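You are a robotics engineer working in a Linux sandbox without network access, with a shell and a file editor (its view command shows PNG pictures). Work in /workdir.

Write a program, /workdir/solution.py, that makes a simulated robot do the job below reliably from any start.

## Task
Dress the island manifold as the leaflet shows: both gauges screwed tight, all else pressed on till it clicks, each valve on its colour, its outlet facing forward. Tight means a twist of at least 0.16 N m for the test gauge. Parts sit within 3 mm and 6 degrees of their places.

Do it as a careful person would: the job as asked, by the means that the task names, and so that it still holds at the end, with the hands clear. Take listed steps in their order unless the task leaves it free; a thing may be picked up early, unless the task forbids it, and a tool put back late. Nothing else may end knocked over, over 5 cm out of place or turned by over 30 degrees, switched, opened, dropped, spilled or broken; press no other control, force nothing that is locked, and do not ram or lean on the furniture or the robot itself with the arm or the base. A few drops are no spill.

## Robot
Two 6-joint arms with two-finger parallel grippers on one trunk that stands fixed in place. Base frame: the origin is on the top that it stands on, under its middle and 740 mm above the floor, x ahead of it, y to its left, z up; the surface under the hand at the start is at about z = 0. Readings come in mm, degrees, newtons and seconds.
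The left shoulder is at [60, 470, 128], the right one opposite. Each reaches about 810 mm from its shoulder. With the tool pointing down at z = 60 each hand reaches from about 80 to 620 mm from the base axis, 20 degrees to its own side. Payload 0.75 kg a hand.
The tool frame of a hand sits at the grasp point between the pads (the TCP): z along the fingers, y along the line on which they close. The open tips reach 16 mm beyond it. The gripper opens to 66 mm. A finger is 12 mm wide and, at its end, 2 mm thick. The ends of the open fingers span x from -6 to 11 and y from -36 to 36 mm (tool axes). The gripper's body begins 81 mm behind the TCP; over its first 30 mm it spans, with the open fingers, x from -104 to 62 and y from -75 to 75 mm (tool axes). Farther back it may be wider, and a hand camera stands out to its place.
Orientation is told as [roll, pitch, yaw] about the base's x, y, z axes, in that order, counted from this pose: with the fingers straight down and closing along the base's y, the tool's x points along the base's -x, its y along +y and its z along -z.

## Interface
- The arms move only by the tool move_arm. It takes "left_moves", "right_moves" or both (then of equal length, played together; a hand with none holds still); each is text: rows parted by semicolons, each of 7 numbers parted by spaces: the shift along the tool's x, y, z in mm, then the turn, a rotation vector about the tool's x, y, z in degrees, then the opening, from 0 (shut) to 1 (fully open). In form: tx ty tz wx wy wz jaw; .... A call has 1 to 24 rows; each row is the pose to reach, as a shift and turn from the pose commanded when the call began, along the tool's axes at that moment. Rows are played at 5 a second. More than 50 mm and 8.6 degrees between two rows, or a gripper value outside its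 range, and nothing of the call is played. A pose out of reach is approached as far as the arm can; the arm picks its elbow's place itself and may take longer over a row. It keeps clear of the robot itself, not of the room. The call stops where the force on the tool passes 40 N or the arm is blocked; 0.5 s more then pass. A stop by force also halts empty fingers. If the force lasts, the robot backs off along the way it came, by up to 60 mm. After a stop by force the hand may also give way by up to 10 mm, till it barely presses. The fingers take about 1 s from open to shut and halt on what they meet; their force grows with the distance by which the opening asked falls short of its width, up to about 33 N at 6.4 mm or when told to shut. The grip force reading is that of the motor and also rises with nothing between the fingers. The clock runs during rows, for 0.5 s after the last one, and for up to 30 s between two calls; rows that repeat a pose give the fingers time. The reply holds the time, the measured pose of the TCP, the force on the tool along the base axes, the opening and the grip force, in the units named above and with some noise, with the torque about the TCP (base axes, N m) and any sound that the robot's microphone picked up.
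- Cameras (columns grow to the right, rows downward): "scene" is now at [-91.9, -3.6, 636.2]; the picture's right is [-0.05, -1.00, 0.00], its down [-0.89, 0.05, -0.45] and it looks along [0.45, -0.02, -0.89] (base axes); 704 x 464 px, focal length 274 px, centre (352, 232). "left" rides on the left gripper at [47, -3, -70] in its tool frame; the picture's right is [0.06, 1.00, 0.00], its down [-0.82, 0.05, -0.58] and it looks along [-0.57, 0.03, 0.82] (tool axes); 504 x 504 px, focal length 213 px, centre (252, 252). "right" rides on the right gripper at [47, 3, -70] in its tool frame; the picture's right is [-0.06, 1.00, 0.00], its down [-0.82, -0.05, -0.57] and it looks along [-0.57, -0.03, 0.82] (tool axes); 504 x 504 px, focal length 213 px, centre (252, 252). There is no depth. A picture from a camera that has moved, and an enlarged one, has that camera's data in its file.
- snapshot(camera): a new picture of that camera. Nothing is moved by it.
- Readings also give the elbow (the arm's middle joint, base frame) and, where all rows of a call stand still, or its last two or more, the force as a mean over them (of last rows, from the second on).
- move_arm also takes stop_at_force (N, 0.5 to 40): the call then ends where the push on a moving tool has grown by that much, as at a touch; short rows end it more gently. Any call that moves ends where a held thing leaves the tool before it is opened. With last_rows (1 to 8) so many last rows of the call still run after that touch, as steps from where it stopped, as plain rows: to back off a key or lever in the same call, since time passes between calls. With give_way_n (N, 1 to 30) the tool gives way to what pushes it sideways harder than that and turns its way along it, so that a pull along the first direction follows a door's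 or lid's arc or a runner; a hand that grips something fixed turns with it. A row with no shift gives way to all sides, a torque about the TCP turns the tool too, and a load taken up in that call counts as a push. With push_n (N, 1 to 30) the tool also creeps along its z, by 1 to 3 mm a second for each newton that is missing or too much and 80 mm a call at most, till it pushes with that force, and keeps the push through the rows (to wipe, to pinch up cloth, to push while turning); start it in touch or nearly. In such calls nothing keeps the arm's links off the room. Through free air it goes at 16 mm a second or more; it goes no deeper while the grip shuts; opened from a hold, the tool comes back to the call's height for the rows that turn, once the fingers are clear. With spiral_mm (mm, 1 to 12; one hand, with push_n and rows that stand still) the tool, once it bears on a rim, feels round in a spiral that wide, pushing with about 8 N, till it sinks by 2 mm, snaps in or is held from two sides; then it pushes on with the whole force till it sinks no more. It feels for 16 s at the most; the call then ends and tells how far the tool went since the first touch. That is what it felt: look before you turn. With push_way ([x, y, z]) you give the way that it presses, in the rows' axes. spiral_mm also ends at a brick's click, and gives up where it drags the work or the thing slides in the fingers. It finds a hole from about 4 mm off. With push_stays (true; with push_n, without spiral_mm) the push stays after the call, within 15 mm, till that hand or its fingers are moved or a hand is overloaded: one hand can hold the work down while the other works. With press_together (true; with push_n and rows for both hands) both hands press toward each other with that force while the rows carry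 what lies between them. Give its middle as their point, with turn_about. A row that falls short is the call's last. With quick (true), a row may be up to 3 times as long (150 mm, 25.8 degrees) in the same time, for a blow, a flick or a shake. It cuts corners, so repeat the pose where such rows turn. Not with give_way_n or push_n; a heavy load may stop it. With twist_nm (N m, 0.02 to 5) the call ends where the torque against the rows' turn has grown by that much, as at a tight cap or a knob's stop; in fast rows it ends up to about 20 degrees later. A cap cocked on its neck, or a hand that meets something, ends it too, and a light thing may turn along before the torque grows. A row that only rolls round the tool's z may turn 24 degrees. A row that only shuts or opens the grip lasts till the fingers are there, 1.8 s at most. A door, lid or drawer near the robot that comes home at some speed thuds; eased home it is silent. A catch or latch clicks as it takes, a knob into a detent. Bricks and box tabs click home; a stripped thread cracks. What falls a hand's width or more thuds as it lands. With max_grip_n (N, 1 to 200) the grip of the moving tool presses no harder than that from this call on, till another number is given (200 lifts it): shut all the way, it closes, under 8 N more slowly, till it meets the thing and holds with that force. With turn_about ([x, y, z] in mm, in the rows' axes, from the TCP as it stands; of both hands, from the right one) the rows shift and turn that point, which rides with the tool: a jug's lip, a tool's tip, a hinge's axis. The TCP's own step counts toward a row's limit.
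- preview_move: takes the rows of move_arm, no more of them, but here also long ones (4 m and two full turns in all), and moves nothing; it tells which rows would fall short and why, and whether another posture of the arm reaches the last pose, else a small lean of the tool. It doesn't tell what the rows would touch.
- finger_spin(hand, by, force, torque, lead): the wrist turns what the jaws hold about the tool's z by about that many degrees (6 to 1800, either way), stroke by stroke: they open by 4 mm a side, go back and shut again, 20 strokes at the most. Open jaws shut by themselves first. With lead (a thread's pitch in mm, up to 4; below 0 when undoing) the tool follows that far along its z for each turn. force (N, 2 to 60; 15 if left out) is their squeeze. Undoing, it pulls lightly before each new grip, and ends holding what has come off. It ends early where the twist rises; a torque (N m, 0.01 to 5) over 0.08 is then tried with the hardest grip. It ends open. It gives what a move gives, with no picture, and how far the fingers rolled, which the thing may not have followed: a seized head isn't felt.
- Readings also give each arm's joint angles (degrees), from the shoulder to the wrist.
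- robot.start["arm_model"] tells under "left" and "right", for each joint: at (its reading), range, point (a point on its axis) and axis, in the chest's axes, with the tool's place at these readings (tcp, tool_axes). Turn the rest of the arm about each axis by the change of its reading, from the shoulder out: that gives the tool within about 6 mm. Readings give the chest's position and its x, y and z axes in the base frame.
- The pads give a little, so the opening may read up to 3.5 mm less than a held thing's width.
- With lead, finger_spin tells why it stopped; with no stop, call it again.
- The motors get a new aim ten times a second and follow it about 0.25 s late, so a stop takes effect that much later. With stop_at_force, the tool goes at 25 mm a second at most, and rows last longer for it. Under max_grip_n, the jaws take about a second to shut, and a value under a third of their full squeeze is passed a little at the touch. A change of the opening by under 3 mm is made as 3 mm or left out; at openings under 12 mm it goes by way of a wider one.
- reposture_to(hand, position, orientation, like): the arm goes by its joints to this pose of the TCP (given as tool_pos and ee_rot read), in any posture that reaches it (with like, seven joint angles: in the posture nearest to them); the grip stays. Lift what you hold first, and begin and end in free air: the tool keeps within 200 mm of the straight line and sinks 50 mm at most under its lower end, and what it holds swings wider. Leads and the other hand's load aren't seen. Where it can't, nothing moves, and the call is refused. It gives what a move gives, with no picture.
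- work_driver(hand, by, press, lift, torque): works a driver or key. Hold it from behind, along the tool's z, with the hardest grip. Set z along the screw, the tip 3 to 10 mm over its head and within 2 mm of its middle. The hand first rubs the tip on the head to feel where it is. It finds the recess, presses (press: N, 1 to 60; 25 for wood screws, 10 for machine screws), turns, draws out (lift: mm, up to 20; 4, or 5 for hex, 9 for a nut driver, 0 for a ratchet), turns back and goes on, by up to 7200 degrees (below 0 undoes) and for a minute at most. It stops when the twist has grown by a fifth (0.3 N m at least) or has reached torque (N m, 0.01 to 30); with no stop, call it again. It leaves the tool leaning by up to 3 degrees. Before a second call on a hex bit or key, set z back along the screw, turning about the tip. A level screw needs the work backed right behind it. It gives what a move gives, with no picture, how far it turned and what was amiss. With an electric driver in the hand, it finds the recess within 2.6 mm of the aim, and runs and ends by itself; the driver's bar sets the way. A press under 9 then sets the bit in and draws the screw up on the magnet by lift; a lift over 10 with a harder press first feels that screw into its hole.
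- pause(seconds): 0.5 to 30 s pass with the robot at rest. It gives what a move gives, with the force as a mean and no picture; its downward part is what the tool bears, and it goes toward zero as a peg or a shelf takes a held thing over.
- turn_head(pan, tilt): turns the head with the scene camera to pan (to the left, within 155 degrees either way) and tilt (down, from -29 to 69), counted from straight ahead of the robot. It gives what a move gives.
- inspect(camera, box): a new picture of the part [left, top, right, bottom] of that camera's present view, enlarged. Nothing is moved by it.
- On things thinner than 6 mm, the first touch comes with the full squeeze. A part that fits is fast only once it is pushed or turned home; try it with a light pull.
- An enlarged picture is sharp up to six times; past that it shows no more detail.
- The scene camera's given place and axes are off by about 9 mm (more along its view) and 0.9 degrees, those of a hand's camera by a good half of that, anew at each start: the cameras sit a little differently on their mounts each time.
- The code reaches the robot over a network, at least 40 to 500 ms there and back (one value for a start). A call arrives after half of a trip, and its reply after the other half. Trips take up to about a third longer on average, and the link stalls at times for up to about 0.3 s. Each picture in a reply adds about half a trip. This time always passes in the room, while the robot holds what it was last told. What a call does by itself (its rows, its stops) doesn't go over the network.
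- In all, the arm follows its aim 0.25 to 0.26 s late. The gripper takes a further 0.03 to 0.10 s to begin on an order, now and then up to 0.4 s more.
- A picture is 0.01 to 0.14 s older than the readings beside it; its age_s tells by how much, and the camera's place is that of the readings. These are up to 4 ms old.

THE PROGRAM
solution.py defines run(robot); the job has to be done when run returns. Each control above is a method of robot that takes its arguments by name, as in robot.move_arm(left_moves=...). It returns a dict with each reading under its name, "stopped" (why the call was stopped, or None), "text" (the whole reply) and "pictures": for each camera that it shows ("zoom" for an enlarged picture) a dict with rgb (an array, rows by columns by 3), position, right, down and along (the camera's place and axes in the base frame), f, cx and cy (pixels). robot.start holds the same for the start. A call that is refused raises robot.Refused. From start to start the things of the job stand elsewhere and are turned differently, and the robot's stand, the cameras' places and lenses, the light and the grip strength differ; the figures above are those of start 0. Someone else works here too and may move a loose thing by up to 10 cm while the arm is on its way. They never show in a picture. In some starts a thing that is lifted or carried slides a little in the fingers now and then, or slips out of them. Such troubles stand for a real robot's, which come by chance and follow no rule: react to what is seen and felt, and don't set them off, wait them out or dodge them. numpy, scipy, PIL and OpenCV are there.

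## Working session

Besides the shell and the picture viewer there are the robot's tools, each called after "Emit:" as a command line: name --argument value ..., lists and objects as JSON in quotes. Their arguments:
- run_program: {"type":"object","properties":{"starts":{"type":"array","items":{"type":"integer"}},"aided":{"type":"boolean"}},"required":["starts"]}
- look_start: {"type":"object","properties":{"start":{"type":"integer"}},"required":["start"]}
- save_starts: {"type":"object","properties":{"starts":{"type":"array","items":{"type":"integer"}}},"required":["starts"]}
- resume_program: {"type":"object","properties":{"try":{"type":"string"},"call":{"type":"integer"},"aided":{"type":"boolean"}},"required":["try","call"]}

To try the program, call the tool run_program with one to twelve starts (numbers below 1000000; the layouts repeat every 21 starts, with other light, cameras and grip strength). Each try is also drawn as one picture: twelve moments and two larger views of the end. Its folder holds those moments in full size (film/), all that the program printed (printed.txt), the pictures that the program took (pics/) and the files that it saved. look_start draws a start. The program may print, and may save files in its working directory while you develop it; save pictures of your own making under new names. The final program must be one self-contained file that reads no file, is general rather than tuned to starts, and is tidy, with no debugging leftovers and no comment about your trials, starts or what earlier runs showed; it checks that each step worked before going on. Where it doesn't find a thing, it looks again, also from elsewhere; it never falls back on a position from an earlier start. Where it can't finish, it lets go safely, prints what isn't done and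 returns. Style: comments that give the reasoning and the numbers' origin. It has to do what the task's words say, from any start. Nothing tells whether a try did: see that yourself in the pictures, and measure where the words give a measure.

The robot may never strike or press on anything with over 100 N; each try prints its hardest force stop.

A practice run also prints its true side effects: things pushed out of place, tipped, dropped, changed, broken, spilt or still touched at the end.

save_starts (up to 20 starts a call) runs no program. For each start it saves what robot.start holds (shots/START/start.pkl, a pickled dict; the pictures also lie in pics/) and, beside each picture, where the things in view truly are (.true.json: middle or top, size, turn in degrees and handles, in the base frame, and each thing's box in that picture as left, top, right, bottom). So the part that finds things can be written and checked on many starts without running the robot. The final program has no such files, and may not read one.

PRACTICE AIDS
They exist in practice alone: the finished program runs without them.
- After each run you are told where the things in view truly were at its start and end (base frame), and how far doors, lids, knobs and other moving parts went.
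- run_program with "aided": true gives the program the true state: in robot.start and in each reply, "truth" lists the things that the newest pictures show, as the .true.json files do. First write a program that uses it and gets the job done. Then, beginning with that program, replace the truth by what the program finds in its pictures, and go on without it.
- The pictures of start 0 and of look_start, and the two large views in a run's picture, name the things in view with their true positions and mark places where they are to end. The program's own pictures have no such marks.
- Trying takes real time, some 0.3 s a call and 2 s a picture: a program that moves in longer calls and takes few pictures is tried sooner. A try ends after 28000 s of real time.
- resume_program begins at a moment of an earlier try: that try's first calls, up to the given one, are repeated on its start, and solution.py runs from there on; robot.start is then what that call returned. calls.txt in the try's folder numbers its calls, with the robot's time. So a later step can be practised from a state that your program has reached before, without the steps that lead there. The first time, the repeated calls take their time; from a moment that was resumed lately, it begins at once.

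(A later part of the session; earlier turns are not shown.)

```bash
cd /workdir; cat src/m_job.py src/l_fit.py
```

```text
# --------------------------------------------------------------------------------------------------
# The job.
# --------------------------------------------------------------------------------------------------

MOVES, TROUBLES, MENDS = 30, 7, 3       # at most, for one seat: moves, troubles, and returns to a part that is on it


def last_seat(kind):
    return [seat for seat in SEATS if seat.kind is kind][-1]


def done(world, seat):
    part = world.on_seat(seat)
    return part is not None and part.home and abs(seated_miss(world, part)[5]) < ASKEW


def put_aside(world, part, seat):
    _, _, pose = Planner(world, part, seat).best_put([Pick(0, part.hand, inv(part.grip), part.width)], strict=False)
    if pose is None:
        raise Trouble(f"there is no place to set the {part.kind.name} down")
    set_down(world, part, pose)


def bring_on(world, part, seat):
    """The held part's next stage: its seat, the other hand, or a place where it can be taken better."""
    planner = Planner(world, part, seat)
    cost, spin = planner.fit()
    pick, pose = planner.handover() if cost > 50 else (Pick(), None)
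    if cost < min(pick.cost, 80):
        fit_part(world, part, seat, spin)
    elif pick.cost < 90:
        hand_over(world, part, pick, pose)
    else:
        put_aside(world, part, seat)


def fetch(world, planner, pick, depth=0):
    """Take a part, or first another that is in the way of that."""
    blocker = planner.blocker() if pick.cost > 130 and depth < 2 else None
    if blocker:
        other = Planner(world, blocker, last_seat(blocker.kind))
        fetch(world, other, other.pick_to_move(), depth + 1)
    elif np.isfinite(pick.cost):
        take(world, planner.part, pick)
    else:
        raise Trouble(f"no hand can take the {planner.part.kind.name}")


def search_seat(world, seat):
    """A part that is nowhere on the bench may have stayed on its seat, or slipped onto it."""
    arm = world.arms[int(seat_pose(world, seat)[1, 3] < 0)]
    station = lookout(world, arm, carry(seat_pose(world, seat), 20 * Z), distance=190)
    if station is not None:
        world.travel(arm, station)
        part = Part(seat.kind, seat_pose(world, seat))
        if sight_seated(world, part, seat, *sight_seat(world, arm, seat, world.manifold)):
            world.parts.append(part)


def start_on(world, seat):
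    """With empty hands: take a part for the seat, or first one that would be walled in by then."""
    for part in world.loose:
        planner = Planner(world, part, last_seat(part.kind))
        if part.kind is not seat.kind and not part.cleared:
            if planner.walled_in() and np.isfinite((pick := planner.pick_to_move()).cost) and len(part.failed) < 3:
                return fetch(world, planner, pick)
            part.cleared = True
    planners = [Planner(world, part, seat) for part in world.loose if part.kind is seat.kind]
    pick, planner = min(((planner.pick(), planner) for planner in planners), key=lambda found: found[0].cost)
    return fetch(world, planner, pick)


def next_move(world, seat):
    held, seated = next((part for part in world.parts if part.hand), None), world.on_seat(seat)
    if held and held.kind is seat.kind and not seated:
        bring_on(world, held, seat)
    elif held:
        put_aside(world, held, last_seat(held.kind))
    elif seated:
        seated.mended += 1
        (turn_seated if seated.kind is GAUGE or seated.home else press_on_top)(world, seated)
    elif world.lost or not any(part.kind is seat.kind for part in world.loose):
        look_again(world)
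        if seat.kind in missing(world):
            search_seat(world, seat)
        if not world.on_seat(seat) and not any(part.kind is seat.kind for part in world.loose):
            world.phantoms = []
            raise Trouble(f"no {seat.kind.name} is in sight")
    else:
        start_on(world, seat)


def recover(world):
    """After a mishap: see what the hands still hold, and get them clear of things."""
    reply = world.robot.pause(seconds=1)
    for arm in world.arms:
        arm.note(reply)
        load = world.load(arm)
        if load and not still_held(load):
            world.lose(load)
            load = None
        if world.room(arm, arm.joints[None], world.solids(), arm.gap)[0] < TRAVEL_ROOM or load:
            with contextlib.suppress(Trouble, world.robot.Refused):
                arm.slide(shift(z=20) @ arm.tool if load else arm.tool @ shift(z=-30))


def attempt(world, name, step, *arguments):
    """Run a step, and recover if it fails. A ValueError comes of a fit or a plan that has no solution."""
    try:
        step(world, *arguments)
        return True
    except (Trouble, world.robot.Refused, ValueError) as trouble:
        print(f"{name}: {trouble}")
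        trace("trouble", where=traceback.format_exc())
        recover(world)
        return False


def fill(world, seat):
    troubles = 0
    for _ in range(MOVES):
        seated = world.on_seat(seat)
        if done(world, seat) or troubles >= TROUBLES or (seated and seated.mended >= MENDS):
            break
        troubles += not attempt(world, seat.name, next_move, seat)


def prepare(world):
    for arm in world.arms:
        world.park(arm)
    for arm in world.arms:
        world.look(arm)                                     # from here the bench fills its picture, and sets its colours
    survey(world, calibrate(world))


def clear_away(world, arm):
    if load := world.load(arm):
        put_aside(world, load, last_seat(load.kind))
    world.park(arm)


def dress(world):
    for seat in SEATS * 2:                                  # the second round is for what the first had to leave
        if not seat.on or world.on_seat(seat.on):
            fill(world, seat)


def run(robot):
    world = World(robot)
    if any(attempt(world, "measuring", prepare) for _ in range(3)):
        dress(world)
    wind_up(world)


def wind_up(world):
    for arm in world.arms:
        any(attempt(world, f"parking the {arm.name} arm", clear_away, arm) for _ in range(3))
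    undone = [seat.name for seat in SEATS if not done(world, seat)]
    print("Not done: " + ", ".join(undone) if undone else "The manifold is dressed.")
# --------------------------------------------------------------------------------------------------
# Fitting a part: lining it up, entering it, and pressing or screwing it home.
# --------------------------------------------------------------------------------------------------

HOVER = 5                       # mm over the rim at which a part is lined up
ENTRY = 5                       # mm; so far in, a part is guided by its seat but doesn't drag yet
HELD_PUSH = 33                  # N; at about 30 a part begins to slide between the pads
PITCH, THREAD = 2, 6            # a gauge's thread takes hold 6 mm above home
TIGHT = 0.3                     # N m: the job asks for 0.16, and the wrist's friction may hide 0.1
SCREW_GRIP = 18                 # N; the pads then slip at about 0.5 N m, which spares the thread
STROKE = 150                    # the wrist rolls this far to either side of its middle
ASKEW = 3.5                     # degrees by which a valve may be turned: the job's 6, less what a picture may err by


def sight_seat(world, arm, seat, manifold):
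    """Views of a seat from the hand and from the head, and the manifold's pose in this arm's own reckoning.

    A mouth finds its stub from 1.5 mm off at most. The arm isn't that true, but the pictures are, from part to manifold."""
    hand = world.look(arm)
    near = fit_manifold(world, hand, manifold, (4, 2, 1.2, 1), (4, 4, 4, 0.7, 0.7, 0.7))
    head = world.look_scene(carry(seat_pose(world, seat), 10 * Z), (150, 100))
    far = fit_manifold(world, head, world.manifold, (3, 1.5, 1), (3, 3, 3, 0.15, 0.15, 0.15))
    trace("sight", near=(near.share, near.count), far=(far.share, far.count), pose=near.pose, far_pose=far.pose, doubt=near.doubt)
    if near.share < 0.35 or near.count < 60:
        raise Trouble("the manifold is not where it was")
    if far.share < 0.35 or far.count < 60:
        return [hand], near.pose
    head.pose = near.pose @ inv(far.pose) @ head.pose
    return [hand, head], near.pose


def sight_held(world, part, seat, place, manifold):
    """The manifold's pose, and the step from a place on it to the held part."""
    views, manifold = sight_seat(world, part.hand, seat, manifold)
    if not measure_grip(world, part, views):
        raise Trouble(f"the {part.kind.name} can't be made out in the fingers")
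    return manifold, to_step(inv(manifold @ place) @ views[0].tool @ part.grip)


def line_up(world, part, seat, place, manifold):
    """Hold the part over its home at place on the manifold. Returns the manifold's pose and the tool's settled goal."""
    arm, over, goal = part.hand, shift(z=seat.depth + HOVER) @ place, None
    for _ in range(4):
        manifold, miss = sight_held(world, part, seat, over, manifold)
        trace("hover", miss=miss)
        if np.isinf(fitting_cost(world, part, world.manifold[None] @ place)[0]):
            raise Trouble(f"the {part.kind.name} has slid in the fingers")
        settled = goal is not None
        if not settled or norm(miss[:2]) > 0.5 or abs(miss[2]) > 2.5 or norm(miss[3:]) > 1.5:
            goal = manifold @ over @ inv(part.grip)
            arm.settle(goal, -Z, 0.45, part.grip)
        if settled and norm(miss[:3]) < 2.5:                # so short a step is as sure by the readings as by new pictures
            break
    return manifold, goal


def enter(world, part, seat, spin):
    """Bring the held part's mouth onto its seat, ENTRY deep. Returns the manifold's pose in the arm's reckoning."""
    arm, manifold, rim = part.hand, world.manifold, shift(z=seat.depth) @ seat.pose @ spin
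    world.travel(arm, arm.joints_at(shift(z=24) @ manifold @ rim @ inv(part.grip)))
    # Should the pictures mislead, the later tries feel round the seat.
    for aside in ((0, 0), (0, 0), (1.2, 0), (-1.2, 0), (0, 1.2), (0, -1.2)):
        manifold, goal = line_up(world, part, seat, shift(*aside) @ seat.pose @ spin, manifold)
        for push in (0, 4):                                 # the arm may trail by 3 mm; a light push makes up for that
            arm.insist(arm.advance(shift(z=-HOVER - ENTRY - 1) @ goal, 3, push))
            if (arm.tool - goal)[2, 3] < 1 - HOVER - ENTRY:
                break
        manifold, miss = sight_held(world, part, seat, rim, manifold)
        trace("entered", miss=miss, force=arm.force, push=push)
        if miss[2] < -ENTRY / 2 and norm(miss[:2]) < 3.5:   # below the rim and not beside it
            return manifold
        arm.slide(shift(z=12) @ arm.tool, 5)
    raise Trouble(f"the {part.kind.name} doesn't go onto its seat")


def ease_off(arm, tool):
    """Stop pushing or twisting at this pose, but go on bearing down a little: a pull of 5 N may undo a click."""
    arm.follow(arm.joints_at(shift(z=-2) @ tool), 10, 0 * arm.way)


def press(arm, tool, slack, most):
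    """Push toward the tool pose, harder and harder, till it clicks, the force reads most, or the tool is slack past that pose.

    The joints are softer on some days than STIFFNESS says, so the push that is asked may have to be far above the reading."""
    clicks, aside = arm.clicks, np.zeros(2)
    for push in range(6, 75, 4):
        miss = (arm.tool - tool)[:3, 3]
        if miss[2] < -slack:
            break
        aside -= 0.6 * (miss[:2] - np.clip(miss[:2], -1, 1))
        went = arm.advance(shift(*np.clip(aside, -6, 6), max(miss[2] - 4, 0)) @ tool, 3, push)
        trace("press", push=push, miss=(arm.tool - tool)[:3, 3], force=arm.force, clicks=arm.clicks - clicks, stopped=arm.stopped)
        if arm.clicks > clicks or not went or arm.force[2] > most:
            break
    ease_off(arm, shift(z=(arm.tool - tool)[2, 3]) @ tool)


def screw(part, height):
    """Screw the held gauge down from so high above home, stroke by stroke. It is tight once a new grip meets the twist again."""
    arm, due, turned, tight_at = part.hand, 360 * height / PITCH, 0, -np.inf
    while turned < due + 900:
        arm.set_jaw(0, max_grip_n=SCREW_GRIP if turned < due + 300 else 200)
        if not still_held(part):
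            return False
        twisted = False
        while not twisted and (left := STROKE - arm.joints[5]) > 10:
            # A stop takes effect late, so the last half turn goes slowly.
            fast = due - 150 - turned
            angle, step = (min(left, fast), 24) if fast > 10 and np.isinf(tight_at) else (min(left, 140), 6)
            rolled, twisted = arm.roll(angle, step, PITCH * angle / 360 * (turned < due + 50), twist_nm=TIGHT)
            turned += max(rolled, 5)
            trace("stroke", turned=turned, force=arm.force, tool=arm.tool, twisted=twisted, gap=arm.gap)
        if twisted and turned - tight_at < 45:
            return True
        tight_at = turned if twisted else tight_at
        arm.set_jaw(part.width + 2 * LEAVE_PLAY + 2)
        arm.roll(min((STROKE - 100 if twisted else -STROKE) - arm.joints[5], -10), 24)
    return False


def straighten(part, angle):
    """Turn the held valve on its stub, bearing down on it. The wrist gives, so it is turned on till its readings say so."""
    arm, valve = part.hand, part.hand.tool @ part.grip
    lead = left = angle
    for _ in range(5):
        arm.insist(arm.follow(arm.joints_at(shift(z=-4) @ valve @ rot_z(lead) @ inv(part.grip)), 3))
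        left = angle - to_step(inv(valve) @ arm.tool @ part.grip)[5]
        trace("straighten", lead=lead, left=left, gap=arm.gap, torque=np.array(LOG[-1][arm.name + "_wrist_torque"]) * 10)
        if abs(left) < 0.8:
            break
        lead += np.clip(left, -3, 3)
    ease_off(arm, arm.tool)


def sight_seated(world, part, seat, views, manifold):
    """Measure how a part sits on a seat, and note that as its pose. False if it isn't there."""
    home, lift = manifold @ seat.pose, manifold @ inv(world.manifold)
    others = placed(world.things(part), lift)
    heights, yaws = grid(np.arange(0, seat.depth, 3), range(0, 360, 10) if part.kind.outlet else [0]).T
    poses, votes = home @ shift(z=heights) @ rot_z(yaws), -0.002 * heights
    for view in views:
        view.uncover()
        view.cover(others + view.screens, -5)
        votes = votes + [evidence(view, *skin_in_view(part.kind.shape, pose, view)[:2])[0].mean() for pose in poses]
    starts = [poses[votes.argmax()]] + [lift @ part.pose] * (part.seat is seat)
    fit = max((fit_kind(part.kind, start, views, others, home, (1, 1, 4, 2, 2, 8), (4, 2, 1.2, 1)) for start in starts),
              key=lambda found: found.count)
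    miss = to_step(inv(home) @ fit.pose)
    trace("seated", kind=part.kind.name, share=fit.share, count=fit.count, miss=miss, doubt=fit.doubt, votes=votes.max())
    if fit.share < 0.35 or fit.count < 30 or norm(miss[:2]) > 4:
        return False
    part.seat, part.pose = seat, seat_pose(world, seat) @ shift(z=max(miss[2], 0)) @ rot_z(miss[5] * bool(part.kind.outlet))
    part.home = part.home and miss[2] < 2.5
    return True


def check_seated(world, part, arm, manifold):
    if not sight_seated(world, part, part.seat, *sight_seat(world, arm, part.seat, manifold)):
        world.lose(part)
        raise Trouble(f"the {part.kind.name} didn't stay on its seat")


def seated_miss(world, part):
    return to_step(inv(seat_pose(world, part.seat)) @ part.pose)


def fit_part(world, part, seat, spin):
    arm, clicks = part.hand, part.hand.clicks
    manifold = enter(world, part, seat, spin)
    tool = manifold @ seat.pose @ spin @ inv(part.grip)
    try:
        if part.kind is GAUGE:
            arm.advance(shift(z=THREAD - 1.5) @ tool, 3)
            part.home = screw(part, THREAD)
        else:
            if arm.clicks == clicks:
                press(arm, tool, 4, HELD_PUSH)
            part.home = arm.clicks > clicks
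    finally:                                                # whatever came of it, it is on its seat now and must not be pulled at
        part.seat = seat
        let_go(part, seat_pose(world, seat))
    check_seated(world, part, arm, manifold)


def come_to_seated(world, part, holds, gap, back):
    """Bring the better hand to the best of the holds on a seated part, but back from it. Returns hand, hold and manifold."""
    costs = [rate(world, arm, part.pose @ holds, gap, back, world.solids(part), False) for arm in world.arms]
    choice, index = np.unravel_index(np.argmin(costs), np.shape(costs))
    if np.isinf(costs[choice][index]):
        raise Trouble(f"no hand gets at the {part.kind.name} on its seat")
    arm = world.arms[choice]
    arm.jaw = min(gap / FULL_GAP, 1)
    world.travel(arm, arm.joints_at(part.pose @ holds[index] @ shift(z=-np.broadcast_to(back, len(holds))[index])))
    views, manifold = sight_seat(world, arm, part.seat, world.manifold)
    sight_seated(world, part, part.seat, views, manifold)
    return arm, holds[index], manifold


def press_on_top(world, part):
    """Press a part home with the fingertips: on a pipe's wall, beside a valve's spindle, or shut on anything else."""
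    kind = part.kind
    height, gap = (51.8, 9) if kind.outlet else (kind.length, 17 * (kind in (RED_PIPE, BLUE_PIPE)))
    tilt, spin = grid(span(30, 10), range(0, 360, 15)).T
    holds = shift(z=height) @ rot_z(spin) @ rot_y(180 + tilt) @ shift(-3, 0, -16)
    arm, hold, manifold = come_to_seated(world, part, holds, gap, 45)
    tool = manifold @ inv(world.manifold) @ part.pose @ hold
    arm.settle(shift(z=kind.length - height + 8) @ tool, -Z, 0.7)
    clicks = arm.clicks
    arm.advance(tool, 4)
    press(arm, shift(z=-seated_miss(world, part)[2]) @ tool, 6, np.inf)
    part.home = arm.clicks > clicks
    arm.slide(shift(z=40) @ arm.tool)
    check_seated(world, part, arm, manifold)


def turn_seated(world, part):
    """Grip a seated part anew: a gauge to screw it on, a valve to turn its outlet forward."""
    grasps = grasps_of(part.kind)
    index = np.flatnonzero(grasps.fits & (grasps.on_hexagon | (part.kind is GAUGE)))
    width = grasps.width[index[0]]
    gap = width + 2 * LEAVE_PLAY + 2
    arm, hold, manifold = come_to_seated(world, part, grasps.holds[index], gap, grasps.back[index])
    pose = manifold @ inv(world.manifold) @ part.pose
    arm.settle(pose @ hold @ shift(z=14 - stand_off(part.kind, hold)), (pose @ hold)[:3, 2], 0.7)
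    arm.insist(arm.advance(pose @ hold, 6))
    if not shut_on(part, Pick(0, arm, hold, width, gap), pose):
        raise Trouble(f"the fingers missed the {part.kind.name}")
    miss = seated_miss(world, part)
    try:
        if part.kind is GAUGE:
            part.home = screw(part, miss[2])
        else:
            straighten(part, -miss[5])
    finally:
        let_go(part, seat_pose(world, part.seat))
    check_seated(world, part, arm, manifold)
```

```bash
cd /workdir; cat src/i_find.py src/h_measure.py src/g_world.py
```

```text
# --------------------------------------------------------------------------------------------------
# Finding the loose parts.
# --------------------------------------------------------------------------------------------------


def upright(pose):
    return pose[2, 2] > 0.97


def level(pose):
    """A round part's pose, spun about its axis so that its y is level: then some of its grasps close level too."""
    return pose if abs(pose[2, 2]) > 0.97 else pose @ rot_z(bearing(*pose[2, :2]) + 180)


def in_block(kind, pose):
    return kind in (RED_PIPE, BLUE_PIPE) and upright(pose)


def on_bench(place):
    """On the bench that the arms stand on, whose far edge and ends are measured from pictures."""
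    return -120 < place[0] < 650 and abs(place[1]) < 620


def part_skin(kind, pose, view):
    points, materials, area = skin_in_view(kind.shape, pose, view)
    free = points[:, 2] > (BLOCK_TOP if in_block(kind, pose) else -np.inf)
    return points[free], materials[free], area


def support(kind, pose, view, reach=0.0, step=1.0):
    """Slide the part over the bench by up to reach. At the best place: the mm2 that speak for it, those in sight, the pose."""
    points, materials, area = part_skin(kind, pose, view)
    shifts = grid(span(reach, step), span(reach, step), [0])
    votes, shows = evidence(view, points + shifts[:, None], materials)
    best = np.argmax(votes.sum(1) - 0.05 * norm(shifts, axis=1))
    return votes[best].sum() * area, shows[best].sum() * area, shift(*shifts[best]) @ pose


def patches(view, material):
    """The middle pixels of patches of that material which no known thing accounts for."""
    covered = cv2.dilate(np.isfinite(view.depth).astype(np.uint8), np.ones((2, 2))).repeat(4, 0).repeat(4, 1)
    mask = (LIKELIEST[view.bins] == material) & (EVIDENCE[material, view.bins] > 0.5) & (covered[:view.size[1], :view.size[0]] == 0)
    _, _, stats, middles = cv2.connectedComponentsWithStats(cv2.morphologyEx(mask.astype(np.uint8), cv2.MORPH_OPEN, np.ones((2, 2))))
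    places = view.on_level(middles, 20)
    # The smallest mark is a valve's band seen end on, the largest a gauge's dial.
    return [middle for middle, place, area in zip(middles[1:], places[1:], stats[1:, 4])
            if on_bench(place) and area > 12 and 50 < area / view.per_mm(place) ** 2 < 3500]


def explain(kind, view, pixel, material, rests):
    """The pose, among the ways to rest, in which the part has that material at the pixel and suits the picture best."""
    tries = []
    for rest in rests:
        for yaw in range(0, 360, 20) if kind.outlet or abs(rest[2, 2]) < 0.97 else [0]:
            pose = shift(*view.on_level(pixel[None], (rest @ kind.middle)[2, 3])[0, :2]) @ rot_z(yaw) @ rest
            points, materials, _ = part_skin(kind, pose, view)
            if np.any(materials == material):
                mark = points[materials == material].mean(0)
                tries.append(support(kind, shift(*(view.on_level(pixel[None], mark[2])[0] - mark)) @ pose, view, 10, 5))
    if not tries:
        return None
    pose = max(tries, key=lambda found: found[0])[2]
    middle = shift(*(pose @ kind.middle)[:2, 3])
    tries = [support(kind, middle @ rot_z(yaw) @ inv(middle) @ pose, view, 4, 2) for yaw in (0, -7, 7, -14, 14)]
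    return max(tries, key=lambda found: found[0])


def rested(kind, pose):
    """The pose set right onto the bench, if it is nearly so: the bench is known better than a picture tells height and lean."""
    middle = pose @ kind.middle
    for rest in kind.rests:
        own = middle if kind.outlet or abs(rest[2, 2]) > 0.97 else level(middle)
        miss = own @ inv(rest @ kind.middle)
        if angle_between(miss[:3, 2], Z) < 10 and abs(middle[2, 3] - (rest @ kind.middle)[2, 3]) < 7:
            turned = rot_z(bearing(*miss[:2, 0])) @ rest
            return shift(*(middle - turned @ kind.middle)[:2, 3]) @ turned
    return pose


def fit_kind(kind, pose, views, *how):
    """fit_edges for one part. No picture tells how a round part is spun about its axis."""
    return fit_edges([(kind.shape, SAME)], pose, views, *how, spin=bool(kind.outlet))


def fit_resting(kind, pose, views, others, reaches):
    """Fit a part that rests on something: free to slide and turn, but hardly to rise or lean."""
    frame = shift(*(pose @ kind.middle)[:3, 3])
    if in_block(kind, pose):
        others = others + [(BLOCK, shift(*pose[:2, 3]))]
    fit = fit_kind(kind, pose, views, others, frame, (8, 8, 1, 1, 1, 12), reaches)
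    fit.pose = rested(kind, fit.pose)
    return fit


class Candidate:
    """A part that one view suggests, weighed in all views."""

    def __init__(self, kind, pose, views):
        self.kind, self.pose = kind, pose
        self.weigh(views)

    def weigh(self, views):
        place = (self.pose @ self.kind.middle)[:3, 3]
        views = [view for view in views if view.holds(view.project(place), -20)]
        speaks, shows = np.array([support(self.kind, self.pose, view, 3, 3)[:2] for view in views] + [(0, 1)]).T
        sharpness = np.array([min(view.per_mm(place), 1.5) for view in views] + [1])
        self.views = [views[i] for i in np.argsort(-speaks[:-1] * sharpness[:-1])[:3] if speaks[i] > 0]
        self.share = np.sum(speaks * sharpness) / np.sum(shows * sharpness)
        self.area = speaks.max()


def missing(world):
    counts = {kind: sum(seat.kind is kind for seat in SEATS) - sum(part.kind is kind for part in world.parts) for kind in KINDS}
    return [kind for kind, count in counts.items() if count > 0]


def place_block(world):
    """The block is of the bench's colour, so it is placed by the two pipes in it."""
    feet = [part.pose[:3, 3] for part in world.parts if in_block(part.kind, part.pose) and not part.seat and not part.hand]
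    if len(feet) == 2:
        world.block = shift(*np.mean(feet, 0)[:2]) @ rot_z(bearing(*(feet[0] - feet[1])[:2]) + 90)


def plausible(world, kind, pose):
    """Whether a part can be there: inside of nothing else, not behind the leaflet, and not where it was twice sought in vain."""
    place, core = (pose @ kind.middle)[:3, 3], grid([0], [0], np.linspace(8, kind.length - 8, 5), [0])
    behind, aside, _ = carry(inv(world.leaflet), place)
    return ((in_block(kind, pose) or clearance(carry_balls(pose[None], core), world.solids())[0] > 2)
            and not (behind > 0 and abs(aside) < 215)
            and sum(other is kind and norm(place - there) < 25 for other, there in world.phantoms) < 2)


def detect(world, views, unusual=False):
    """Add those of the missing parts that the views show."""
    for view in views:
        view.uncover()
        view.cover(world.things(*world.parts) + view.screens)
        view.cover([(part.kind.shape, part.pose) for part in world.parts], 30)
    # A cap looks much like a piece of a valve, so the first round only takes what accounts for more than a cap can.
    for least, view in itertools.product((600, 150), views):
        candidates, wanted = [], missing(world)
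        for material in {mark for kind in wanted for mark in kind.marks}:
            for pixel, kind in itertools.product(patches(view, material), wanted):
                found = material in kind.marks and explain(kind, view, pixel, material, kind.rests[:None if unusual else kind.usual])
                if found and found[0] > max(least, 0.3 * found[1]):
                    candidates.append(Candidate(kind, found[2], views))
        # The part that accounts for most goes first, and hides its pixels from the smaller ones that might be a piece of it.
        for candidate in sorted(candidates, key=lambda candidate: -candidate.area * candidate.share):
            candidate.weigh(views)
            if candidate.kind in missing(world) and candidate.share > 0.35 and candidate.area * candidate.share > least:
                fit = fit_resting(candidate.kind, candidate.pose, candidate.views, world.things(), (5, 3, 2))
                if fit.share > 0.35 and fit.count > 25 and plausible(world, candidate.kind, fit.pose):
                    world.parts.append(Part(candidate.kind, fit.pose))
                    place_block(world)
                    for other in views:
                        other.cover([(candidate.kind.shape, fit.pose)], 30)


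def scene_tiles(world):
    """The bench as the head sees it, enlarged about three times."""
    return [world.look_scene(np.array([x, y, 0.0]), (250, 180)) for x in (130, 450) for y in (400, 0, -400)]


def lookout(world, arm, target, yaws=range(-150, 151, 30), distance=240):
    """The nearest free joint angles from which the hand looks steeply down on target; None if there are none."""
    yaw, tilt = grid(yaws, (-30, -15, 0, 15)).T
    tools = looking_at(arm, target, distance, yaw, tilt)
    joints = arm.joints_at(tools)
    free = (joint_room(joints) > 3) & (world.room(arm, joints, world.solids(), FULL_GAP) > TRAVEL_ROOM + 4)
    cost = np.abs(tilt + 30) + 0.2 * np.abs(joints[:, 5] - arm.joints[5])
    return joints[free][cost[free].argmin()] if free.any() else None


def survey(world, views=(), near=()):
    """Look for the missing parts: from the head, then with the hands wherever the head's sight is blocked.

    Parts that were lost near some places may have fallen, and then rest in unusual ways."""
    for arm in world.arms:
        world.park(arm)
    views = scene_tiles(world) + list(views)
    detect(world, views, bool(near))
    round_manifold = carry(world.manifold, [(130, 120, 0), (130, -120, 0), (0, 270, 0), (0, -270, 0), (0, 70, 0), (0, -70, 0)])
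    beside = [(x, side * y, 0) for x, y in ((500, 330), (300, 520), (20, 150)) for side in (1, -1)]
    for target in np.array([*near, *round_manifold, *beside]):
        arm = world.arms[int(target[1] < 0)]
        if missing(world) and (station := lookout(world, arm, target)) is not None:
            world.travel(arm, station)
            views.insert(0, world.look(arm))
            detect(world, views[:1], bool(near))
    if missing(world):
        detect(world, views, True)


def look_again(world):
    """Find the parts that have gone from their places: first from where the hands are, then all over the bench."""
    near, world.lost = world.lost, []
    views = [world.look(arm) for arm in world.arms if not world.parked(arm)]
    detect(world, views, True)
    if missing(world):
        survey(world, views, near)
# --------------------------------------------------------------------------------------------------
# Measuring the manifold, and by it the errors of the arms and the cameras.
# --------------------------------------------------------------------------------------------------


def search_bench(view, points, materials, signs, around, reach, turn, step):
    """The pose within reach mm and turn degrees of around at which the points have their materials (sign -1: have not)."""
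    shifts = grid(span(reach, step), span(reach, step), [0])[:, None]
    best = []
    for yaw in span(turn, step / 3):
        votes = np.sum(signs * evidence(view, carry(around @ rot_z(yaw), points) + shifts, materials)[0], 1)
        best.append((votes.max(), shift(*shifts[votes.argmax(), 0]) @ around @ rot_z(yaw)))
    return max(best, key=lambda found: found[0])[1]


def search_turn(view, pose, turn):
    """The manifold's rough pose in the view of a camera that may be turned by up to so many degrees."""
    points, materials, _ = skin(MANIFOLD, carry(inv(pose), view.eye), 70)
    turns = view.pose @ from_step(grid([0], [0], [0], *[span(turn, 1.75)] * 3)) @ inv(view.pose)
    return turns[evidence(view, carry(turns @ pose, points), materials)[0].sum(1).argmax()] @ pose


def fit_manifold(world, view, pose, reaches, sigma=(15, 15, 15, 5, 5, 5)):
    """The manifold's pose as this view has it."""
    fitted = [(part.kind.shape, inv(world.manifold) @ part.pose) for part in world.parts if part.seat]
    load = [(part.kind.shape, part.hand.tool @ part.grip) for part in world.parts if part.hand]
    return fit_edges([(MANIFOLD, SAME)], pose, [view], placed(fitted, pose) + load, pose @ shift(z=50), sigma, reaches)


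def find_manifold(world):
    """Roughly, from the head: its place is known to a centimetre only."""
    whole = world.look_scene()
    pose = shift(330)                                       # the middle of where both arms reach
    for reach, turn, step in ((200, 30, 10), (12, 4, 3)):
        points, materials, _ = skin(MANIFOLD, carry(inv(pose), whole.eye), 50)
        pose = search_bench(whole, points, materials, 1, pose, reach, turn, step)
    close = world.look_scene(carry(pose, (0, 0, 40)), (250, 140))
    fit = fit_edges([(MANIFOLD, SAME)], pose, [close], [], pose, (15, 15, 8, 1, 1, 4), (8, 4, 2, 1.5))
    if fit.share < 0.4:
        raise Trouble("the manifold is not in sight")
    return close, fit.pose


def find_leaflet(world):
    whole = world.look_scene()
    others = [(MANIFOLD, world.manifold)]
    whole.cover(others + whole.screens)
    # White things stand behind it too, so its outline counts: white just inside of its sides and foot, none outside.
    rim = np.r_[grid((-235, -220, -200, -185, 185, 200, 220, 235), range(15, 240, 25)), grid(range(-180, 181, 20), (-25, -10, 10, 25))]
    inside = (np.abs(rim[:, 0]) < 210) & (rim[:, 1] > 0)
    points = carry(LEAFLET_SHEET, np.c_[0 * rim[:, 0], rim])
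    pose = search_bench(whole, points, WHITE, np.where(inside, 1, -1), world.manifold @ shift(220), 150, 24, 10)
    return fit_edges([(LEAFLET, SAME)], pose, [whole], others, pose, (20, 20, 0.1, 0.1, 0.1, 8), (20, 10, 6, 4)).pose


def flat(pose):
    return shift(*pose[:2, 3]) @ rot_z(bearing(*pose[:2, 0]))


def looking_at(arm, target, distance, yaw, tilt=0.0, roll=0.0):
    """Tool poses whose camera has target in the middle of its picture; at yaw 0 it looks away from the shoulder."""
    x, y, z = np.moveaxis(np.asarray(target, float), -1, 0)
    outward = bearing(x - arm.shoulder[0, 3], y - arm.shoulder[1, 3])
    return (shift(x, y, z) @ rot_z(outward + yaw) @ rot_y(-tilt) @ rot_x(roll) @ rot_y(180)
            @ shift(*np.moveaxis(-np.multiply.outer(distance, arm.mount[:3, 2]) - arm.mount[:3, 3], -1, 0)))


def stations(world, arm, count):
    """Joint angles from which the hand sees the manifold, spread as widely as can be over all joints."""
    x, y, distance, yaw, tilt, roll = grid((-40, 60), (-20, 60, 140), (230, 290), range(-150, 151, 30), (-24, -8, 10), (-18, 0, 18)).T
    target = carry(world.manifold, np.c_[x, y * arm.side, 50 + 0 * x])
    tools = looking_at(arm, target, distance, yaw, tilt, roll)
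    joints = arm.joints_at(tools)
    # The arm is not measured yet and may be 25 mm from where it reads.
    joints = joints[(joint_room(joints) > 6) & (tools[:, 2, 3] > 160) & (tools[:, 2, 2] < -0.85)]
    joints = joints[world.room(arm, joints, world.solids(), FULL_GAP) >= 30]
    spread = joints / joints.std(0)
    chosen = [norm(spread - spread.mean(0), axis=1).argmin()]
    while len(chosen) < count:
        chosen.append(norm(spread[:, None] - spread[chosen], axis=2).min(1).argmax())
    return sorted(joints[chosen], key=lambda station: station[5])


def adjust(world, sightings):
    """Solve for the manifold's place, the joints' offsets and the cameras' mounts; returns each sighting's misfit."""
    # What to expect of them, from the robot's description: the manifold, then joints and mount of each arm.
    sigma = np.r_[30, 30, 5, [1.5, 1.5, 1.5, 3, 3, 3, 6, 6, 10, 0.5, 0.5, 0.5] * 2]
    first = world.manifold

    def misfits(values):
        world.manifold = first @ shift(*values[:2]) @ rot_z(values[2])
        for arm, own in zip(world.arms, values[3:].reshape(2, 12)):
            arm.offsets, arm.mount = own[:6], arm.given_mount @ from_step(own[6:])
        poses = [inv(world.manifold) @ view.arm.tool_at(view.read + view.arm.offsets) @ view.arm.mount @ seen for view, seen in sightings]
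        # Flexing that offsets can't express leaves about 0.7 mm and 0.25 degrees.
        return to_step(shift(z=-50) @ np.array(poses) @ shift(z=50)) / (0.7, 0.7, 0.7, 0.25, 0.25, 0.25)

    solved = least_squares(lambda scaled: np.r_[misfits(scaled * sigma).ravel(), scaled], np.zeros(27), loss="soft_l1", f_scale=2)
    return np.sqrt(np.mean(misfits(solved.x * sigma) ** 2, 1))


def register(world, view, seen):
    """Correct a view's pose, given where it has the manifold."""
    fix = world.manifold @ inv(seen)
    view.pose = fix @ view.pose
    view.screens = [(shape, pose if shape is STAND else fix @ pose) for shape, pose in view.screens]


def calibrate(world):
    """Returns the hands' views, which also show what lies close to the manifold."""
    close, seen = find_manifold(world)
    world.manifold = flat(seen)
    world.leaflet = find_leaflet(world)
    sightings = []
    for arm in world.arms:
        good = 0
        for station in stations(world, arm, 7):
            world.travel(arm, station)
            view = world.look(arm)
            fit = fit_manifold(world, view, search_turn(view, world.manifold, 7), (12, 6, 3, 1.5))
            if fit.share > 0.45 and fit.count > 150:
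                sightings.append((view, inv(view.pose) @ fit.pose))
                adjust(world, sightings)
                good += 1
        world.park(arm)
        if good < 4:
            raise Trouble(f"the {arm.name} hand doesn't see the manifold well")
    world.scene_fix = world.manifold @ inv(seen) @ world.scene_fix
    world.leaflet = find_leaflet(world)
    for view, seen in sightings:
        register(world, view, view.pose @ seen)
    return [view for view, _ in sightings]
# --------------------------------------------------------------------------------------------------
# The world: what is known to be where, pictures of it, and ways through it.
# --------------------------------------------------------------------------------------------------

TRAVEL_ROOM = 16                                            # mm kept from everything on the way
CARRY_MM = 20                                               # a row's length with a part in hand: one that slips isn't flung
MM_PER_DEGREE = np.array([10, 10, 8, 3.5, 3.5, 2])          # the most that a joint's turn moves the hand


def pointing_down(x, y, z, yaw=0.0):
    """A tool pose with the fingers straight down; at yaw 0 its camera looks along the base's x."""
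    return shift(x, y, z) @ rot_z(yaw) @ rot_y(180)


class Part:
    """A loose or fitted part. While a hand holds it, grip is its pose in that hand's tool frame."""

    def __init__(self, kind, pose):
        self.kind, self.pose = kind, pose
        self.seat = self.hand = self.grip = self.width = None
        self.home = False                                   # on its seat and clicked or tight
        self.mended = 0                                     # how often it was worked on again there
        self.cleared = False                                # known to stay in reach while the manifold is dressed
        self.failed = []                                    # arms and tool poses with which taking it went wrong

    @property
    def place(self):
        return (self.pose @ self.kind.middle)[:3, 3]


class World:
    def __init__(self, robot):
        self.robot = robot
        self.arms = [Arm(robot, name) for name in SHOULDERS]
        self.manifold = self.leaflet = self.block = None
        self.parts, self.wood, self.scene_fix = [], {}, SAME
        self.lost = []                                      # places from which parts have gone that are not looked for yet
        self.phantoms = []                                  # kinds and places of sightings that a close look didn't bear out

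    def other(self, arm):
        return self.arms[arm is self.arms[0]]

    def load(self, arm):
        return next((part for part in self.parts if part.hand is arm), None)

    @property
    def loose(self):
        return [part for part in self.parts if not part.hand and not part.seat]

    def on_seat(self, seat):
        return next((part for part in self.parts if part.seat is seat), None)

    def lose(self, part):
        self.parts.remove(part)
        self.lost.append((part.hand.tool[:3, 3] if part.hand else part.place) * (1, 1, 0))

    def things(self, *without):
        """Shapes and poses of all that is known to stand on the bench."""
        fixed = zip((MANIFOLD, LEAFLET, BLOCK), (self.manifold, self.leaflet, self.block))
        loose = [(part.kind.shape, part.pose) for part in self.parts if not part.hand and part not in without]
        return [thing for thing in fixed if thing[1] is not None] + loose

    def solids(self, *without):
        fixed = zip((MANIFOLD_SOLIDS, LEAFLET_SOLIDS, [BLOCK_SOLID]), (self.manifold, self.leaflet, self.block))
        loose = [(part.kind.solids, part.pose) for part in self.parts if not part.hand and part not in without]
        return STAND_SOLIDS + [solid.moved(pose) for solids, pose in [*fixed, *loose] if pose is not None for solid in solids]

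    def arm_solids(self, arm):
        upper, fore, tool = arm_links(arm.shoulder, arm.joints)
        solids = [box_solid(link, *box) for link, boxes in zip((upper, fore), LINK_BOXES) for box in boxes]
        load = self.load(arm)
        return solids + gripper_solids(tool, arm.gap) + ([solid.moved(tool @ load.grip) for solid in load.kind.solids] if load else [])

    # Pictures

    def screens(self, looking=None):
        things = [(STAND, SAME)]
        for arm in self.arms:
            if arm is not looking:
                links = arm_links(arm.shoulder, arm.joints)
                things += [*zip(LINK_SHAPES, links), *finger_things(links[2], arm.gap)]
        return things

    def view(self, camera, picture, pose, screens):
        if camera not in self.wood:
            # The bench top is each camera's grey card: it fills most of the first picture.
            plain = View(picture, pose, np.ones(3))
            pixels = plain.project(grid(range(120, 560, 10), range(-560, 570, 10), [0]))
            column, row = pixels[plain.holds(pixels)].astype(int).T
            self.wood[camera] = np.median(picture["rgb"][row, column], 0)
        return View(picture, pose, self.wood[camera], screens)

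    def look(self, arm):
        """The view from a hand; its joints and tool are those at the moment of the picture."""
        picture = self.robot.snapshot(camera=arm.name)["pictures"][arm.name]
        read = arm.read_joints(picture)
        tool = arm.tool_at(read + arm.offsets)
        view = self.view(arm.name, picture, tool @ arm.mount, self.screens(arm) + finger_things(tool, arm.gap))
        view.arm, view.read, view.tool = arm, read, tool
        return view

    def look_scene(self, point=None, half=(0, 0)):
        """The view from the head, whole or enlarged to so many mm to each side of a point and above and below it."""
        if point is None:
            picture = self.robot.snapshot(camera="scene")["pictures"]["scene"]
        else:
            whole = self.overview
            reach = np.minimum(np.multiply(half, whole.per_mm(point)), whole.size / 2 - 1)
            middle = np.clip(whole.project(point), reach, whole.size - reach)
            box = np.r_[middle - reach, middle + reach].astype(int).tolist()
            picture = self.robot.inspect(camera="scene", box=box)["pictures"]["zoom"]
        view = self.view("scene", picture, self.scene_fix @ camera_pose(picture), self.screens())
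        if point is None:
            self.overview = view
        return view

    # Ways

    def room(self, arm, joints, solids, gap, extra=np.zeros((0, 4))):
        """The clearance of forearm and hand, with extra balls in the tool frame, at each set of joint angles."""
        _, fore, tool = arm_links(arm.shoulder, joints)
        hand = gripper_balls(np.broadcast_to(gap, len(joints)))
        room = clearance(np.concatenate([carry_balls(fore, FOREARM_BALLS), carry_balls(tool, hand), carry_balls(tool, extra)], 1), solids)
        # The robot goes by its readings, not by true poses, to keep a hand off its own turret.
        near = norm(tool[:, :2, 3] - arm.shoulder[:2, 3], axis=1) < 230
        room[near] = np.minimum(room[near], clearance(carry_balls(arm.tool_at(joints[near] - arm.offsets), hand[near]), KEEP_OUT))
        return room

    def route(self, arm, goal):
        """The shortest free way to goal that is straight in joint angles, with up to two corners; None if there is none."""
        start, load = arm.joints, self.load(arm)
        solids = self.solids() + self.arm_solids(self.other(arm))
        gap, extra = (arm.gap, carry_balls(load.grip, load.kind.balls)) if load else (arm.jaw * FULL_GAP, np.zeros((0, 4)))
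        ends = np.array([start, goal])
        end_room, end_places = self.room(arm, ends, solids, gap, extra), arm.tool_at(ends)[:, :3, 3]
        # Corners: the ends lifted, and points between them with the arm leant back, which lifts the hand and draws it in.
        lifted = arm.joints_at(shift(z=[[40], [90], [150]]) @ arm.tool_at(ends)).reshape(-1, 6)
        leant = [start + share * (goal - start) + (0, -lean, fold * lean, 0, (1 - fold) * lean / 2, 0)
                 for share in (0, 0.5, 1) for lean in (8, 18, 32) for fold in (0, 0.9)]
        corners = np.r_[lifted, leant, [self.parking(arm)]]
        nodes = np.r_[ends, corners[(joint_room(corners) > -5) & (self.room(arm, corners, solids, gap, extra) > TRAVEL_ROOM)]]
        length = norm((nodes[:, None] - nodes) * MM_PER_DEGREE, axis=2)

        @functools.cache
        def free(a, b):
            joints = np.linspace(nodes[a], nodes[b], int(length[a, b] / 15) + 2)
            away = norm(arm.tool_at(joints)[:, None, :3, 3] - end_places, axis=2)
            # An end may be closer to things than the way should be; then the room has to grow from there.
            needed = np.minimum(TRAVEL_ROOM, np.min(end_room - 2 + 0.15 * away, 1))
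            return np.all(self.room(arm, joints, solids, gap, extra) >= needed)

        ways = [(0, *via, 1) for count in range(3) for via in itertools.permutations(range(2, len(nodes)), count)]
        for way in sorted(ways, key=lambda way: sum(length[leg] + 40 for leg in itertools.pairwise(way))):
            if all(free(*leg) for leg in itertools.pairwise(way)):
                return nodes[list(way[1:])]
        return None

    def travel(self, arm, goal):
        """Take the arm to these joint angles, if need be after getting the other arm out of the way."""
        check_reach(goal)
        other = self.other(arm)
        if not self.parked(other) and not self.load(other):
            if self.room(arm, goal[None], self.arm_solids(other), FULL_GAP)[0] < 30 or self.route(arm, goal) is None:
                if not self.parked(arm, goal):
                    self.park(other)
        corners = self.route(arm, goal)
        if corners is None:
            raise Trouble(f"the {arm.name} arm finds no free way")
        arm.trim = np.zeros(6)
        arm.sync()
        for corner in corners:                              # a call each: the arm trails its rows and would cut the corners
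            arm.insist(arm.follow(corner, CARRY_MM if self.load(arm) else ROW_MM))

    def parking(self, arm):
        """Beside the bench's working area and above all on it, out of the head's sight of it."""
        return arm.joints_at(pointing_down(270, 500 * arm.side, 280))

    def parked(self, arm, joints=None):
        return np.abs((arm.joints if joints is None else joints) - self.parking(arm)).max() < 8

    def park(self, arm):
        if not self.parked(arm):
            self.travel(arm, self.parking(arm))
```

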